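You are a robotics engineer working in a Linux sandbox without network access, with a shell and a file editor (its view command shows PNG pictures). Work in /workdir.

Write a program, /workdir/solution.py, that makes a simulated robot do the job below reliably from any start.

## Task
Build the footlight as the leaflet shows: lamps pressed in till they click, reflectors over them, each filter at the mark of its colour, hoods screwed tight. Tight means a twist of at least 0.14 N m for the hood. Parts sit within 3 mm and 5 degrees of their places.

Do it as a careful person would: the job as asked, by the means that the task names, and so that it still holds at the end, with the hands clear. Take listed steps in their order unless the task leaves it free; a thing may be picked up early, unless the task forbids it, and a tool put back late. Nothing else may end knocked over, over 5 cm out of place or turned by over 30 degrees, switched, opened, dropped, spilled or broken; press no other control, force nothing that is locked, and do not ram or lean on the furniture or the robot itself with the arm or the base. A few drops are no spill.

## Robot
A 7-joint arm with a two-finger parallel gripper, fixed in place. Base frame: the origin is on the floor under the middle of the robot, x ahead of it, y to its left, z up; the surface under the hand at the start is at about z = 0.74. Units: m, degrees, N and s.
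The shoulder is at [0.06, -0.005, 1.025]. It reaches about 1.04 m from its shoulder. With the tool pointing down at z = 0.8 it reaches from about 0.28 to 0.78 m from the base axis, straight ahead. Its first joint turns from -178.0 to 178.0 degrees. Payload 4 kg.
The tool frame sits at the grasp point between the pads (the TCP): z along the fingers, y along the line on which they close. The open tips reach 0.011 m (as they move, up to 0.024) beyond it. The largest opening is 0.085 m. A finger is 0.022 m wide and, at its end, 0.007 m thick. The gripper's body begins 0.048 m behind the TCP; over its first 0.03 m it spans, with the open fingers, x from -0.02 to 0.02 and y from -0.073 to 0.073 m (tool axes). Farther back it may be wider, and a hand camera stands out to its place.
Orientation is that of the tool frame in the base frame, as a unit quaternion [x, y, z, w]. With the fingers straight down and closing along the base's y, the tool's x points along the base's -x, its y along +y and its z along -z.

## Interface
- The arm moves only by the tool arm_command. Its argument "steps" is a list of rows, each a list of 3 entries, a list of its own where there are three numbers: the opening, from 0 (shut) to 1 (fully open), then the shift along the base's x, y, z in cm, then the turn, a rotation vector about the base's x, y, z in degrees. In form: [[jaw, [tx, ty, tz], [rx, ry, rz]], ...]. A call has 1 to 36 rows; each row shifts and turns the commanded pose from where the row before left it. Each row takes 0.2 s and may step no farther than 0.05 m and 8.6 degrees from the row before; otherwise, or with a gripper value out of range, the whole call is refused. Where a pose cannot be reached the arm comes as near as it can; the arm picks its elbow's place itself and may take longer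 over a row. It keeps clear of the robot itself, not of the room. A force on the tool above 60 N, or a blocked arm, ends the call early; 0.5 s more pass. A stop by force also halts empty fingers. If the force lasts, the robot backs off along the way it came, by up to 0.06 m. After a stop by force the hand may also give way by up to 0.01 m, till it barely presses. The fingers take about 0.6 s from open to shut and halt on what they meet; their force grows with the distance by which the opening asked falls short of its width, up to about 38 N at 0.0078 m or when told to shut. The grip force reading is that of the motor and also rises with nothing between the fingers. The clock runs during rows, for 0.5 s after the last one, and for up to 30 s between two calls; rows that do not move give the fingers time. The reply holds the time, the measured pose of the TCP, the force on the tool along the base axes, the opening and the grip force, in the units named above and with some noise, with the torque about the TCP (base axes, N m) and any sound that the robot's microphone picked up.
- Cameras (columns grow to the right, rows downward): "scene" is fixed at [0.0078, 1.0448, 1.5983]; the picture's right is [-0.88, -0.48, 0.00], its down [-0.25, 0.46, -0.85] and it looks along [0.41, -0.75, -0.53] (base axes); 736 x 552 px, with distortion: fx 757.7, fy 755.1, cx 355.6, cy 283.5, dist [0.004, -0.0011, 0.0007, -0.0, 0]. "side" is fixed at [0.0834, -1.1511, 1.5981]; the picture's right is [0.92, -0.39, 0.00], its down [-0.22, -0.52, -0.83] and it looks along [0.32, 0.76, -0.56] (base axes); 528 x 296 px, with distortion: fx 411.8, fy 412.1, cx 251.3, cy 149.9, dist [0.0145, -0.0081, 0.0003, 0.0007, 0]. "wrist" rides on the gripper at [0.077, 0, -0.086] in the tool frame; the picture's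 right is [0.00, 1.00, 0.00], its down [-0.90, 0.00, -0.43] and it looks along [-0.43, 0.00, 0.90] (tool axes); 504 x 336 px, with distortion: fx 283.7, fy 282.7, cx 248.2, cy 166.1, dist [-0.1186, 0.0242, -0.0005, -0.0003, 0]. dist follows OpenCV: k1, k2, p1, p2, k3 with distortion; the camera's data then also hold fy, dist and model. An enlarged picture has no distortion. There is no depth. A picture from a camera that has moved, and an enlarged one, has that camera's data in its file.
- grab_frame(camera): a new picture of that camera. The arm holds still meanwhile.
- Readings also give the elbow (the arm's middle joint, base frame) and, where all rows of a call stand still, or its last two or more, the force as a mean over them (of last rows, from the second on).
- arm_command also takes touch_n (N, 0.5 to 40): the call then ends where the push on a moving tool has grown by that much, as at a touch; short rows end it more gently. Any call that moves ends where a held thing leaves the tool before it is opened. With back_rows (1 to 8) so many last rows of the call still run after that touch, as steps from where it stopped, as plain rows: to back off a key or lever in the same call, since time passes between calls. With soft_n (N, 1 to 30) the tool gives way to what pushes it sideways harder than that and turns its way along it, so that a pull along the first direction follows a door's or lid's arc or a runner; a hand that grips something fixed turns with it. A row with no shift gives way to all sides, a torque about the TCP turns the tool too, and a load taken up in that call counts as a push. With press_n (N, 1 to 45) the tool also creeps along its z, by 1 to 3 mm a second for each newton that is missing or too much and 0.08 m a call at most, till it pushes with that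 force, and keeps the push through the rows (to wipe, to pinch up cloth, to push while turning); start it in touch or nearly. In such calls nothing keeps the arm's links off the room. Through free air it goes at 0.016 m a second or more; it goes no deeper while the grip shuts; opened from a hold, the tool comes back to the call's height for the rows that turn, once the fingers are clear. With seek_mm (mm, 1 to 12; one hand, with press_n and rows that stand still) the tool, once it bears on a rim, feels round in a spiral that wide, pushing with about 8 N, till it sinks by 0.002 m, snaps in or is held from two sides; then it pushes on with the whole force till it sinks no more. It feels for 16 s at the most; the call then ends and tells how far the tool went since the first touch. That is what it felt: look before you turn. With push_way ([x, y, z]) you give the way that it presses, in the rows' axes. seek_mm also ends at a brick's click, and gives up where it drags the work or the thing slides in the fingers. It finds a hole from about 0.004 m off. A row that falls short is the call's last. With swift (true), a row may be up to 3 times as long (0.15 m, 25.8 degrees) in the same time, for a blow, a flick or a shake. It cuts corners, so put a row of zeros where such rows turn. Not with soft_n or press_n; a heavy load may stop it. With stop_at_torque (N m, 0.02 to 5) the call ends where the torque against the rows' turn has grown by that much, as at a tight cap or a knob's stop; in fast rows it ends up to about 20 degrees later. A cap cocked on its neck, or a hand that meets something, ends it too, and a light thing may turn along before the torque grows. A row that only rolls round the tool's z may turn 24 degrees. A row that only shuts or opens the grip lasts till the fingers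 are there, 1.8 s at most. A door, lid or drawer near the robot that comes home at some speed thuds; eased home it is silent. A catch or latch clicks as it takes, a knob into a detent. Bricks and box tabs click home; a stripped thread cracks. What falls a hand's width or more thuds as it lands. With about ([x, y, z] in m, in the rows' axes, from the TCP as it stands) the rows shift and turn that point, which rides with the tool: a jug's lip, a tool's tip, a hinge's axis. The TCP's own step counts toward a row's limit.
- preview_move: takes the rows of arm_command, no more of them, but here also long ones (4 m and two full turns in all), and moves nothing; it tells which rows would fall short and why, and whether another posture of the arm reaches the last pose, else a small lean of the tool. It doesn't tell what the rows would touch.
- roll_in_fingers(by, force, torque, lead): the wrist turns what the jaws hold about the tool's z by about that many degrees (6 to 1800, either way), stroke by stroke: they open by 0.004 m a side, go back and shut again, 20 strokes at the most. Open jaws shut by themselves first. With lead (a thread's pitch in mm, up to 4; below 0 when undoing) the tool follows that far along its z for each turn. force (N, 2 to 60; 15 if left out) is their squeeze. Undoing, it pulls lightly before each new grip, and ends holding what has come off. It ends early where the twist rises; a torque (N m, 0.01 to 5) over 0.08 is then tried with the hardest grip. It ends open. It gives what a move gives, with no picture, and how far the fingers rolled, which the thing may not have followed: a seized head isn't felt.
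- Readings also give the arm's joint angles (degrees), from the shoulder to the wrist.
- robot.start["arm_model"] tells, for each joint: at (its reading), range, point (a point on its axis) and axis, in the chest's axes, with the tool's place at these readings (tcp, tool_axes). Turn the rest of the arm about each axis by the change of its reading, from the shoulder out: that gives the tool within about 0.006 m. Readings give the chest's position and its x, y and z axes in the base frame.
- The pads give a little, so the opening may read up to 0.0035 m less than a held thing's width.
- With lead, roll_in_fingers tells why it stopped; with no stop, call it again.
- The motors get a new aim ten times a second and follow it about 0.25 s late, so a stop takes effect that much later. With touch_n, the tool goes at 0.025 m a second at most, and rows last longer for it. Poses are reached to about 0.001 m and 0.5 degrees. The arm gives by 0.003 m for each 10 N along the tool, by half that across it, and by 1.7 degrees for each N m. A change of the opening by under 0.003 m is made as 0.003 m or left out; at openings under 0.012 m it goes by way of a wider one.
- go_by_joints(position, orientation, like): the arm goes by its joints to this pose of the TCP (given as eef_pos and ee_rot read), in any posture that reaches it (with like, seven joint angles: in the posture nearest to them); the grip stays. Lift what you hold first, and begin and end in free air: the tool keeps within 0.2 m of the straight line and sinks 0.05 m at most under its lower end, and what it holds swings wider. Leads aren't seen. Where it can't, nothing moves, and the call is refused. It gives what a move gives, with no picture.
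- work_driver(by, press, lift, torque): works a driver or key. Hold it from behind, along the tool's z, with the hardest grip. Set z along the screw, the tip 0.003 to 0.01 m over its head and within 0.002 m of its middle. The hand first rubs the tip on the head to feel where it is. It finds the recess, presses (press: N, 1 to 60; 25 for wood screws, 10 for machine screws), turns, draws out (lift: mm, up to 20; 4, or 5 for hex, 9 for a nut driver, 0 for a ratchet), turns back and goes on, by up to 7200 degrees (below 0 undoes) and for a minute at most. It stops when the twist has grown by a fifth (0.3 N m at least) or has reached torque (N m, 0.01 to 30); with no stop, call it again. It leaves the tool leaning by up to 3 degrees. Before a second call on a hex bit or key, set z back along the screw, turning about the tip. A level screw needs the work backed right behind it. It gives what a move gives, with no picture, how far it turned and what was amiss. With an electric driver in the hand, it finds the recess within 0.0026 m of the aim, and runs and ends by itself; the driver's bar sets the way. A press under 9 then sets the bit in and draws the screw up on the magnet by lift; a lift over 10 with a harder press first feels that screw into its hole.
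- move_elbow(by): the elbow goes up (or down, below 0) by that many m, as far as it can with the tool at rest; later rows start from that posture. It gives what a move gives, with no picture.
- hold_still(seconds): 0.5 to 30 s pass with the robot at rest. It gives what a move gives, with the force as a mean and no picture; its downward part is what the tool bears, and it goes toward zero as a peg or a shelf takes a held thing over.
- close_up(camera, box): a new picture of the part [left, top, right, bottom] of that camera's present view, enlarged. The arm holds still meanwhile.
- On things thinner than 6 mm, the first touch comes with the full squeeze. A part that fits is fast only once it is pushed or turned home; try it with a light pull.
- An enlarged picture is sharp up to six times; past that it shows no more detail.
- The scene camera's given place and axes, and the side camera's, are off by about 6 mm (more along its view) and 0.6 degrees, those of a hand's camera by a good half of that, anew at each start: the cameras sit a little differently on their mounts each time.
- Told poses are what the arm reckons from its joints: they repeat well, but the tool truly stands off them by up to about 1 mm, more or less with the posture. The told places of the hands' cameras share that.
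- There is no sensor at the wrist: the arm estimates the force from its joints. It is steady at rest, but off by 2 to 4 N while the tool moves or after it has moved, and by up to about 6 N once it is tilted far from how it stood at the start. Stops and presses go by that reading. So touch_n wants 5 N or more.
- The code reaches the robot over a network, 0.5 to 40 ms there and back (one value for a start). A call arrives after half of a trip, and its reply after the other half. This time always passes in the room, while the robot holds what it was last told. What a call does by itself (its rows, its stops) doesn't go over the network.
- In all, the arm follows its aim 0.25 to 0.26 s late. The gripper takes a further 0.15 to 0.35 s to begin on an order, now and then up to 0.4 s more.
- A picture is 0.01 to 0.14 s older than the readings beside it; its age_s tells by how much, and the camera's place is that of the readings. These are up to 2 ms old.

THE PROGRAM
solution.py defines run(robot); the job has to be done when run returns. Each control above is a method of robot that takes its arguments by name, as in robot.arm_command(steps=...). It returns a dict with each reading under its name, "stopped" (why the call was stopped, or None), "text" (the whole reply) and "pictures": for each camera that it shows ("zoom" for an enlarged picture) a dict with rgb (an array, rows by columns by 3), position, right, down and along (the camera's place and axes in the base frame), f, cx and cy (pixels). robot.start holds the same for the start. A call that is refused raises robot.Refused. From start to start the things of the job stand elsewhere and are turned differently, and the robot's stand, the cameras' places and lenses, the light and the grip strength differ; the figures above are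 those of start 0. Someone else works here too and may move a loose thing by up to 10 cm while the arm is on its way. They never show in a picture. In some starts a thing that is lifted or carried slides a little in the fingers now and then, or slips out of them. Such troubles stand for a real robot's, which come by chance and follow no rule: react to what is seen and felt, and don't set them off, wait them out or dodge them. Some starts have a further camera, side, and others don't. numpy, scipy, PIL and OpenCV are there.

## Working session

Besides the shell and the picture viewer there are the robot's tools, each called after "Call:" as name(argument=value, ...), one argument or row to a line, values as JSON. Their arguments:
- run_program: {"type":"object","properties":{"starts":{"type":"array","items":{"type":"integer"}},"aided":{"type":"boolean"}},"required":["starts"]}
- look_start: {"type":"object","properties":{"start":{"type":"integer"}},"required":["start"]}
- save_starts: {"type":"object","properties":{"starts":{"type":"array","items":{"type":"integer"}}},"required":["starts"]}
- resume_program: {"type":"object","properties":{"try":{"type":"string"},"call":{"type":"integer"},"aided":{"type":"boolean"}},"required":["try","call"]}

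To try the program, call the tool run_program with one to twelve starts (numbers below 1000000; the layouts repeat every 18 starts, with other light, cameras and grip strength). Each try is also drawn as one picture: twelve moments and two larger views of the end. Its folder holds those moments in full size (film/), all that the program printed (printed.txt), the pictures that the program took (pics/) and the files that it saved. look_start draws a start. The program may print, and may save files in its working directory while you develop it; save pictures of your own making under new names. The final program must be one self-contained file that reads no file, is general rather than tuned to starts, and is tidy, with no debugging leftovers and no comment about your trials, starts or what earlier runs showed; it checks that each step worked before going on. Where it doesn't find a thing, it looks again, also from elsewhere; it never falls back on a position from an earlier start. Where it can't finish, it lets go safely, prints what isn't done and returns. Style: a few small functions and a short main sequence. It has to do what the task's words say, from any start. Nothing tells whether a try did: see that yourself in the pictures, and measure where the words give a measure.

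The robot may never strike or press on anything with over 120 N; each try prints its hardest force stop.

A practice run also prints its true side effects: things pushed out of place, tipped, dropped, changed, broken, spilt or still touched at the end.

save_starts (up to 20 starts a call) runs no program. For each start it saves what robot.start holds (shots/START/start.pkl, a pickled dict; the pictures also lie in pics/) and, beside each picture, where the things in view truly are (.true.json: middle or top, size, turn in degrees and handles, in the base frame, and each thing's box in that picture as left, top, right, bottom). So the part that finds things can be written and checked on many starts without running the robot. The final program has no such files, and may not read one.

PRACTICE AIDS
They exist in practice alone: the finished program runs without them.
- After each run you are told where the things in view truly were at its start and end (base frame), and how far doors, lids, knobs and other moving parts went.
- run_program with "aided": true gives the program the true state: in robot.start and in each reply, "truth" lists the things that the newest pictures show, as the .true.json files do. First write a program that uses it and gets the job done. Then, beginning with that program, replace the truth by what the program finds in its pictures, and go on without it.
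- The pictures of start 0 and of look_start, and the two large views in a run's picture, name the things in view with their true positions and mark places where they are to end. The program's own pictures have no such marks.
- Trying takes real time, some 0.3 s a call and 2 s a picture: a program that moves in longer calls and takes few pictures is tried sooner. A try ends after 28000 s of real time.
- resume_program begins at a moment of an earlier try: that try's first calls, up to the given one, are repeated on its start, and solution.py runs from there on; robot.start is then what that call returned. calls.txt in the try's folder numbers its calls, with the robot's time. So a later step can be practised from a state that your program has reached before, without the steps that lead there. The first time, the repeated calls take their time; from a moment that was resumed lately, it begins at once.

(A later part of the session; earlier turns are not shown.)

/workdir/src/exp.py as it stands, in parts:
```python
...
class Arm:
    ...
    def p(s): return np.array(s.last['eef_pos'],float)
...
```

Call:
run_program(
  starts=[18,19,20,21,22,23,24,25,26],
  aided=true,
)

```text
start 18: the program ran to its end; ended at 57 s after 32 calls; force stops 0; side effects: none; picture: runs/010_start18/film.png
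truly, at the start (base frame, m): footlight housing middle [0.448, -0.061, 0.768], turned -115.0 degrees; reflector middle [0.657, 0.344, 0.76], turned 107.0 degrees; red filter middle [0.652, 0.041, 0.75], turned 114.0 degrees; reflector middle [0.685, 0.152, 0.76], turned -77.0 degrees; green filter middle [0.686, -0.162, 0.75], turned -70.0 degrees; reflector middle [0.768, 0.394, 0.76], turned 27.0 degrees; blue filter middle [0.736, 0.039, 0.75], turned -80.0 degrees; reflector middle [0.733, 0.266, 0.76], turned 59.0 degrees; yellow filter middle [0.665, -0.075, 0.75], turned -41.0 degrees; lamp middle [0.42, 0.265, 0.748], turned 90.0 degrees; hood middle [0.427, -0.306, 0.77], turned -136.0 degrees; lamp middle [0.423, 0.19, 0.748], turned 107.0 degrees; hood middle [0.504, -0.46, 0.77], turned 55.0 degrees; lamp middle [0.474, 0.235, 0.748], turned -162.0 degrees; hood middle [0.683, -0.249, 0.77], turned -129.0 degrees; lamp middle [0.649, 0.217, 0.748], turned -48.0 degrees
truly, at the end (base frame, m): footlight housing middle [0.448, -0.061, 0.768], turned -115.0 degrees; reflector middle [0.657, 0.344, 0.76], turned 107.0 degrees; red filter middle [0.652, 0.041, 0.75], turned 114.0 degrees; reflector middle [0.685, 0.152, 0.76], turned -77.0 degrees; green filter middle [0.686, -0.162, 0.75], turned -70.0 degrees; reflector middle [0.768, 0.394, 0.76], turned 27.0 degrees; blue filter middle [0.736, 0.039, 0.75], turned -80.0 degrees; reflector middle [0.733, 0.266, 0.76], turned 59.0 degrees; yellow filter middle [0.665, -0.075, 0.75], turned -41.0 degrees; lamp middle [0.42, 0.265, 0.748], turned 90.0 degrees; hood middle [0.427, -0.306, 0.77], turned -136.0 degrees; lamp middle [0.423, 0.19, 0.748], turned 107.0 degrees; hood middle [0.504, -0.46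, 0.77], turned 55.0 degrees; lamp middle [0.474, 0.235, 0.748], turned -162.0 degrees; hood middle [0.683, -0.249, 0.77], turned -129.0 degrees; lamp middle [0.649, 0.217, 0.748], turned -48.0 degrees

start 19: the program crashed; ended at 40 s after 24 calls; force stops 0; side effects: none; picture: runs/010_start19/film.png
truly, at the start (base frame, m): footlight housing middle [0.603, -0.238, 0.768], turned -90.0 degrees; reflector middle [0.663, 0.107, 0.76], turned -90.0 degrees; red filter middle [0.705, -0.199, 0.75], turned -12.0 degrees; reflector middle [0.64, 0.009, 0.76], turned -66.0 degrees; green filter middle [0.735, -0.381, 0.75], turned 133.0 degrees; reflector middle [0.829, 0.052, 0.76], turned -40.0 degrees; blue filter middle [0.752, -0.104, 0.75], turned -103.0 degrees; reflector middle [0.722, 0.002, 0.76], turned -93.0 degrees; yellow filter middle [0.73, -0.274, 0.75], turned -10.0 degrees; lamp middle [0.642, 0.164, 0.748], turned 132.0 degrees; hood middle [0.416, -0.394, 0.77], turned 49.0 degrees; lamp middle [0.468, 0.132, 0.748], turned 167.0 degrees; hood middle [0.402, -0.53, 0.77], turned 145.0 degrees; lamp middle [0.4, -0.074, 0.748], turned -132.0 degrees; hood middle [0.687, -0.465, 0.77], turned -84.0 degrees; lamp middle [0.462, -0.075, 0.748], turned -29.0 degrees
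truly, at the end (base frame, m): footlight housing middle [0.603, -0.238, 0.768], turned -90.0 degrees; reflector middle [0.663, 0.107, 0.76], turned -90.0 degrees; red filter middle [0.705, -0.199, 0.75], turned -12.0 degrees; reflector middle [0.64, 0.009, 0.76], turned -66.0 degrees; green filter middle [0.735, -0.381, 0.75], turned 133.0 degrees; reflector middle [0.829, 0.052, 0.76], turned -40.0 degrees; blue filter middle [0.752, -0.104, 0.75], turned -103.0 degrees; reflector middle [0.722, 0.002, 0.76], turned -93.0 degrees; yellow filter middle [0.73, -0.274, 0.75], turned -10.0 degrees; lamp middle [0.642, 0.164, 0.748], turned 132.0 degrees; hood middle [0.416, -0.394, 0.77], turned 49.0 degrees; lamp middle [0.468, 0.132, 0.748], turned 167.0 degrees; hood middle [0.402, -0.53, 0.77], turned 145.0 degrees; lamp middle [0.4, -0.074, 0.748], turned -132.0 degrees; hood middle [0.687, -0.465, 0.77], turned -84.0 degrees; lamp middle [0.462, -0.075, 0.748], turned -29.0 degrees
AttributeError: 'NoneType' object has no attribute 'degrees'

The above exception was the direct cause of the following exception:

Traceback (most recent call last):
  File "solution.py", line 218, in run
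    a.jump(S-R@(np.array([0.077,0,-0.086])+np.array([-0.43,0,0.9])*d),R); a.look(S,0.033,'cal')
    ~~~~~~^^^^^^^^^^^^^^^^^^^^^^^^^^^^^^^^^^^^^^^^^^^^^^^^^^^^^^^^^^^^^^
  File "solution.py", line 179, in jump
    s.note('jump %s'%np.degrees(q).round(),s.r.go_by_joints(position=list(map(float,p)),orientation=Rot.from_matrix(R).as_quat().tolist(),like=np.degrees(q).tolist()))
                     ~~~~~~~~~~^^^
TypeError: loop of ufunc does not support argument 0 of type NoneType which has no callable degrees method

start 20: the program ran to its end; ended at 56 s after 32 calls; force stops 0; side effects: none; picture: runs/010_start20/film.png
truly, at the start (base frame, m): footlight housing middle [0.495, -0.167, 0.768], turned -59.0 degrees; reflector middle [0.565, 0.284, 0.76], turned 56.0 degrees; red filter middle [0.73, -0.124, 0.75], turned -148.0 degrees; reflector middle [0.671, 0.11, 0.76], turned -89.0 degrees; green filter middle [0.691, -0.288, 0.75], turned -85.0 degrees; reflector middle [0.707, 0.243, 0.76], turned -1.0 degrees; blue filter middle [0.743, 0.04, 0.75], turned 15.0 degrees; reflector middle [0.878, 0.102, 0.76], turned -23.0 degrees; yellow filter middle [0.73, -0.212, 0.75], turned -56.0 degrees; lamp middle [0.393, 0.095, 0.748], turned -9.0 degrees; hood middle [0.497, -0.406, 0.77], turned 76.0 degrees; lamp middle [0.528, 0.082, 0.748], turned -120.0 degrees; hood middle [0.491, -0.499, 0.77], turned 91.0 degrees; lamp middle [0.593, 0.111, 0.763], turned -92.0 degrees; hood middle [0.677, -0.408, 0.77], turned 28.0 degrees; lamp middle [0.592, 0.066, 0.763], turned -92.0 degrees
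truly, at the end (base frame, m): footlight housing middle [0.495, -0.167, 0.768], turned -59.0 degrees; reflector middle [0.565, 0.284, 0.76], turned 56.0 degrees; red filter middle [0.73, -0.124, 0.75], turned -148.0 degrees; reflector middle [0.671, 0.11, 0.76], turned -89.0 degrees; green filter middle [0.691, -0.288, 0.75], turned -85.0 degrees; reflector middle [0.707, 0.243, 0.76], turned -1.0 degrees; blue filter middle [0.743, 0.04, 0.75], turned 15.0 degrees; reflector middle [0.878, 0.102, 0.76], turned -23.0 degrees; yellow filter middle [0.73, -0.212, 0.75], turned -56.0 degrees; lamp middle [0.393, 0.095, 0.748], turned -9.0 degrees; hood middle [0.497, -0.406, 0.77], turned 76.0 degrees; lamp middle [0.528, 0.082, 0.748], turned -120.0 degrees; hood middle [0.491, -0.499, 0.77], turned 91.0 degrees; lamp middle [0.593, 0.111, 0.763], turned -92.0 degrees; hood middle [0.677, -0.408, 0.77], turned 28.0 degrees; lamp middle [0.592, 0.066, 0.763], turned -92.0 degrees

start 21: the program ran to its end; ended at 57 s after 32 calls; force stops 0; side effects: none; picture: runs/010_start21/film.png
truly, at the start (base frame, m): footlight housing middle [0.51, -0.12, 0.768], turned -87.0 degrees; reflector middle [0.673, 0.253, 0.76], turned -88.0 degrees; red filter middle [0.69, -0.079, 0.75], turned -160.0 degrees; reflector middle [0.631, 0.145, 0.76], turned 57.0 degrees; green filter middle [0.681, -0.259, 0.75], turned -156.0 degrees; reflector middle [0.778, 0.259, 0.76], turned 176.0 degrees; blue filter middle [0.654, -0.004, 0.75], turned 122.0 degrees; reflector middle [0.707, 0.115, 0.76], turned 73.0 degrees; yellow filter middle [0.641, -0.169, 0.75], turned 110.0 degrees; lamp middle [0.601, 0.234, 0.748], turned 137.0 degrees; hood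 middle [0.472, -0.382, 0.77], turned 136.0 degrees; lamp middle [0.531, 0.275, 0.763], turned -90.0 degrees; hood middle [0.53, -0.496, 0.77], turned 52.0 degrees; lamp middle [0.443, 0.216, 0.748], turned -129.0 degrees; hood middle [0.618, -0.403, 0.77], turned -65.0 degrees; lamp middle [0.433, 0.11, 0.748], turned -67.0 degrees
truly, at the end (base frame, m): footlight housing middle [0.51, -0.12, 0.768], turned -87.0 degrees; reflector middle [0.673, 0.253, 0.76], turned -88.0 degrees; red filter middle [0.69, -0.079, 0.75], turned -160.0 degrees; reflector middle [0.631, 0.145, 0.76], turned 57.0 degrees; green filter middle [0.681, -0.259, 0.75], turned -156.0 degrees; reflector middle [0.778, 0.259, 0.76], turned 176.0 degrees; blue filter middle [0.654, -0.004, 0.75], turned 122.0 degrees; reflector middle [0.707, 0.115, 0.76], turned 73.0 degrees; yellow filter middle [0.641, -0.169, 0.75], turned 110.0 degrees; lamp middle [0.601, 0.234, 0.748], turned 137.0 degrees; hood middle [0.472, -0.382, 0.77], turned 136.0 degrees; lamp middle [0.531, 0.275, 0.763], turned -90.0 degrees; hood middle [0.53, -0.496, 0.77], turned 52.0 degrees; lamp middle [0.443, 0.216, 0.748], turned -129.0 degrees; hood middle [0.618, -0.403, 0.77], turned -65.0 degrees; lamp middle [0.433, 0.11, 0.748], turned -67.0 degrees

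start 22: the program ran to its end; ended at 56 s after 32 calls; force stops 0; side effects: none; picture: runs/010_start22/film.png
truly, at the start (base frame, m): footlight housing middle [0.439, -0.279, 0.768], turned -2.0 degrees; reflector middle [0.6, 0.084, 0.76], turned 41.0 degrees; red filter middle [0.69, -0.26, 0.75], turned 134.0 degrees; reflector middle [0.589, -0.023, 0.76], turned -109.0 degrees; green filter middle [0.706, -0.501, 0.75], turned 173.0 degrees; reflector middle [0.735, 0.103, 0.76], turned -104.0 degrees; blue filter middle [0.699, -0.144, 0.75], turned -122.0 degrees; reflector middle [0.744, 0.002, 0.76], turned 14.0 degrees; yellow filter middle [0.669, -0.343, 0.75], turned -119.0 degrees; lamp middle [0.333, 0.026, 0.748], turned 33.0 degrees; hood middle [0.434, -0.399, 0.77], turned -173.0 degrees; lamp middle [0.438, -0.01, 0.748], turned -169.0 degrees; hood middle [0.478, -0.626, 0.77], turned 117.0 degrees; lamp middle [0.511, -0.004, 0.763], turned -91.0 degrees; hood middle [0.552, -0.517, 0.77], turned 64.0 degrees; lamp middle [0.437, -0.088, 0.748], turned 155.0 degrees
truly, at the end (base frame, m): footlight housing middle [0.439, -0.279, 0.768], turned -2.0 degrees; reflector middle [0.6, 0.084, 0.76], turned 41.0 degrees; red filter middle [0.69, -0.26, 0.75], turned 134.0 degrees; reflector middle [0.589, -0.023, 0.76], turned -109.0 degrees; green filter middle [0.706, -0.501, 0.75], turned 173.0 degrees; reflector middle [0.735, 0.103, 0.76], turned -104.0 degrees; blue filter middle [0.699, -0.144, 0.75], turned -122.0 degrees; reflector middle [0.744, 0.002, 0.76], turned 14.0 degrees; yellow filter middle [0.669, -0.343, 0.75], turned -119.0 degrees; lamp middle [0.333, 0.026, 0.748], turned 33.0 degrees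; hood middle [0.434, -0.399, 0.77], turned -173.0 degrees; lamp middle [0.438, -0.01, 0.748], turned -169.0 degrees; hood middle [0.478, -0.626, 0.77], turned 117.0 degrees; lamp middle [0.511, -0.004, 0.763], turned -91.0 degrees; hood middle [0.552, -0.517, 0.77], turned 64.0 degrees; lamp middle [0.437, -0.088, 0.748], turned 155.0 degrees

start 23: the program ran to its end; ended at 59 s after 32 calls; force stops 0; side effects: none; picture: runs/010_start23/film.png
truly, at the start (base frame, m): footlight housing middle [0.42, -0.206, 0.768], turned -12.0 degrees; reflector middle [0.606, 0.167, 0.76], turned 30.0 degrees; red filter middle [0.698, -0.162, 0.75], turned -111.0 degrees; reflector middle [0.577, -0.037, 0.76], turned 112.0 degrees; green filter middle [0.701, -0.344, 0.75], turned -87.0 degrees; reflector middle [0.76, 0.218, 0.76], turned -145.0 degrees; blue filter middle [0.688, -0.084, 0.75], turned 151.0 degrees; reflector middle [0.669, 0.08, 0.76], turned 149.0 degrees; yellow filter middle [0.667, -0.269, 0.75], turned 116.0 degrees; lamp middle [0.567, 0.259, 0.748], turned 143.0 degrees; hood middle [0.496, -0.494, 0.77], turned -137.0 degrees; lamp middle [0.396, 0.16, 0.748], turned -142.0 degrees; hood middle [0.425, -0.597, 0.77], turned 72.0 degrees; lamp middle [0.609, 0.095, 0.748], turned 104.0 degrees; hood middle [0.548, -0.376, 0.77], turned -18.0 degrees; lamp middle [0.492, 0.005, 0.748], turned 162.0 degrees
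truly, at the end (base frame, m): footlight housing middle [0.42, -0.206, 0.768], turned -12.0 degrees; reflector middle [0.606, 0.167, 0.76], turned 30.0 degrees; red filter middle [0.698, -0.162, 0.75], turned -111.0 degrees; reflector middle [0.577, -0.037, 0.76], turned 112.0 degrees; green filter middle [0.701, -0.344, 0.75], turned -87.0 degrees; reflector middle [0.76, 0.218, 0.76], turned -145.0 degrees; blue filter middle [0.688, -0.084, 0.75], turned 151.0 degrees; reflector middle [0.669, 0.08, 0.76], turned 149.0 degrees; yellow filter middle [0.667, -0.269, 0.75], turned 116.0 degrees; lamp middle [0.567, 0.259, 0.748], turned 143.0 degrees; hood middle [0.496, -0.494, 0.77], turned -137.0 degrees; lamp middle [0.396, 0.16, 0.748], turned -142.0 degrees; hood middle [0.425, -0.597, 0.77], turned 72.0 degrees; hood middle [0.548, -0.376, 0.77], turned -18.0 degrees; lamp middle [0.492, 0.005, 0.748], turned 162.0 degrees; hood middle [0.638, -0.655, 0.77], turned -43.0 degrees

start 24: the program ran to its end; ended at 57 s after 32 calls; force stops 0; side effects: none; picture: runs/010_start24/film.png
truly, at the start (base frame, m): footlight housing middle [0.558, -0.202, 0.768], turned -96.0 degrees; reflector middle [0.707, 0.214, 0.76], turned -95.0 degrees; red filter middle [0.681, -0.179, 0.75], turned -91.0 degrees; reflector middle [0.648, 0.074, 0.76], turned -122.0 degrees; green filter middle [0.75, -0.351, 0.75], turned -146.0 degrees; reflector middle [0.79, 0.09, 0.76], turned 14.0 degrees; blue filter middle [0.73, -0.11, 0.75], turned 31.0 degrees; reflector middle [0.708, -0.003, 0.76], turned -21.0 degrees; yellow filter middle [0.716, -0.274, 0.75], turned -67.0 degrees; lamp middle [0.614, 0.226, 0.748], turned -29.0 degrees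; hood middle [0.417, -0.387, 0.77], turned 138.0 degrees; lamp middle [0.465, 0.161, 0.748], turned -119.0 degrees; hood middle [0.569, -0.469, 0.77], turned -170.0 degrees; lamp middle [0.447, 0.006, 0.748], turned 119.0 degrees; hood middle [0.693, -0.483, 0.77], turned 67.0 degrees; lamp middle [0.516, 0.039, 0.748], turned 121.0 degrees
truly, at the end (base frame, m): footlight housing middle [0.558, -0.202, 0.768], turned -96.0 degrees; reflector middle [0.707, 0.214, 0.76], turned -95.0 degrees; red filter middle [0.681, -0.179, 0.75], turned -91.0 degrees; reflector middle [0.648, 0.074, 0.76], turned -122.0 degrees; green filter middle [0.75, -0.351, 0.75], turned -146.0 degrees; reflector middle [0.79, 0.09, 0.76], turned 14.0 degrees; blue filter middle [0.73, -0.11, 0.75], turned 31.0 degrees; reflector middle [0.708, -0.003, 0.76], turned -21.0 degrees; yellow filter middle [0.716, -0.274, 0.75], turned -67.0 degrees; lamp middle [0.614, 0.226, 0.748], turned -29.0 degrees; hood middle [0.417, -0.387, 0.77], turned 138.0 degrees; lamp middle [0.465, 0.161, 0.748], turned -119.0 degrees; hood middle [0.569, -0.469, 0.77], turned -170.0 degrees; lamp middle [0.447, 0.006, 0.748], turned 119.0 degrees; hood middle [0.693, -0.483, 0.77], turned 67.0 degrees; lamp middle [0.516, 0.039, 0.748], turned 121.0 degrees

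start 25: the program ran to its end; ended at 57 s after 32 calls; force stops 0; side effects: none; picture: runs/010_start25/film.png
truly, at the start (base frame, m): footlight housing middle [0.518, -0.078, 0.768], turned -97.0 degrees; reflector middle [0.647, 0.306, 0.76], turned 28.0 degrees; red filter middle [0.643, -0.056, 0.75], turned -113.0 degrees; reflector middle [0.645, 0.143, 0.76], turned 173.0 degrees; green filter middle [0.65, -0.209, 0.75], turned 3.0 degrees; reflector middle [0.731, 0.3, 0.76], turned -115.0 degrees; blue filter middle [0.718, -0.011, 0.75], turned 138.0 degrees; reflector middle [0.741, 0.208, 0.76], turned 117.0 degrees; yellow filter middle [0.718, -0.086, 0.75], turned 162.0 degrees; lamp middle [0.545, 0.259, 0.748], turned -93.0 degrees; hood middle [0.501, -0.351, 0.77], turned 116.0 degrees; lamp middle [0.607, 0.22, 0.748], turned -142.0 degrees; hood middle [0.344, -0.361, 0.77], turned 110.0 degrees; lamp middle [0.398, 0.147, 0.763], turned -85.0 degrees; hood middle [0.677, -0.329, 0.77], turned -59.0 degrees; lamp middle [0.506, 0.19, 0.748], turned 135.0 degrees
truly, at the end (base frame, m): footlight housing middle [0.518, -0.078, 0.768], turned -97.0 degrees; reflector middle [0.647, 0.306, 0.76], turned 28.0 degrees; red filter middle [0.643, -0.056, 0.75], turned -113.0 degrees; reflector middle [0.645, 0.143, 0.76], turned 173.0 degrees; green filter middle [0.65, -0.209, 0.75], turned 3.0 degrees; reflector middle [0.731, 0.3, 0.76], turned -115.0 degrees; blue filter middle [0.718, -0.011, 0.75], turned 138.0 degrees; reflector middle [0.741, 0.208, 0.76], turned 117.0 degrees; yellow filter middle [0.718, -0.086, 0.75], turned 162.0 degrees; lamp middle [0.545, 0.259, 0.748], turned -93.0 degrees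; hood middle [0.501, -0.351, 0.77], turned 116.0 degrees; lamp middle [0.607, 0.22, 0.748], turned -142.0 degrees; hood middle [0.344, -0.361, 0.77], turned 110.0 degrees; lamp middle [0.398, 0.147, 0.763], turned -85.0 degrees; hood middle [0.677, -0.329, 0.77], turned -59.0 degrees; lamp middle [0.506, 0.19, 0.748], turned 135.0 degrees

start 26: the program ran to its end; ended at 56 s after 32 calls; force stops 0; side effects: none; picture: runs/010_start26/film.png
truly, at the start (base frame, m): footlight housing middle [0.504, -0.21, 0.768], turned 71.0 degrees; reflector middle [0.59, 0.121, 0.76], turned 47.0 degrees; red filter middle [0.659, -0.157, 0.75], turned -3.0 degrees; reflector middle [0.625, 0.029, 0.76], turned 25.0 degrees; green filter middle [0.726, -0.315, 0.75], turned -85.0 degrees; reflector middle [0.646, 0.206, 0.76], turned 84.0 degrees; blue filter middle [0.689, -0.057, 0.75], turned 91.0 degrees; reflector middle [0.72, 0.115, 0.76], turned 114.0 degrees; yellow filter middle [0.661, -0.275, 0.75], turned -97.0 degrees; lamp middle [0.471, 0.262, 0.748], turned -23.0 degrees; hood middle [0.364, -0.493, 0.77], turned -78.0 degrees; lamp middle [0.515, 0.13, 0.763], turned -93.0 degrees; hood middle [0.478, -0.495, 0.77], turned -124.0 degrees; lamp middle [0.304, 0.028, 0.748], turned 51.0 degrees; hood middle [0.613, -0.468, 0.77], turned -58.0 degrees; lamp middle [0.349, 0.03, 0.748], turned -64.0 degrees
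truly, at the end (base frame, m): footlight housing middle [0.504, -0.21, 0.768], turned 71.0 degrees; reflector middle [0.59, 0.121, 0.76], turned 47.0 degrees; red filter middle [0.659, -0.157, 0.75], turned -3.0 degrees; reflector middle [0.625, 0.029, 0.76], turned 25.0 degrees; green filter middle [0.726, -0.315, 0.75], turned -85.0 degrees; reflector middle [0.646, 0.206, 0.76], turned 84.0 degrees; blue filter middle [0.689, -0.057, 0.75], turned 91.0 degrees; reflector middle [0.72, 0.115, 0.76], turned 114.0 degrees; yellow filter middle [0.661, -0.275, 0.75], turned -97.0 degrees; lamp middle [0.471, 0.262, 0.748], turned -23.0 degrees; hood middle [0.364, -0.493, 0.77], turned -78.0 degrees; lamp middle [0.515, 0.13, 0.763], turned -93.0 degrees; hood middle [0.478, -0.495, 0.77], turned -124.0 degrees; lamp middle [0.304, 0.028, 0.748], turned 51.0 degrees; hood middle [0.613, -0.468, 0.77], turned -58.0 degrees; lamp middle [0.349, 0.03, 0.748], turned -64.0 degrees
```

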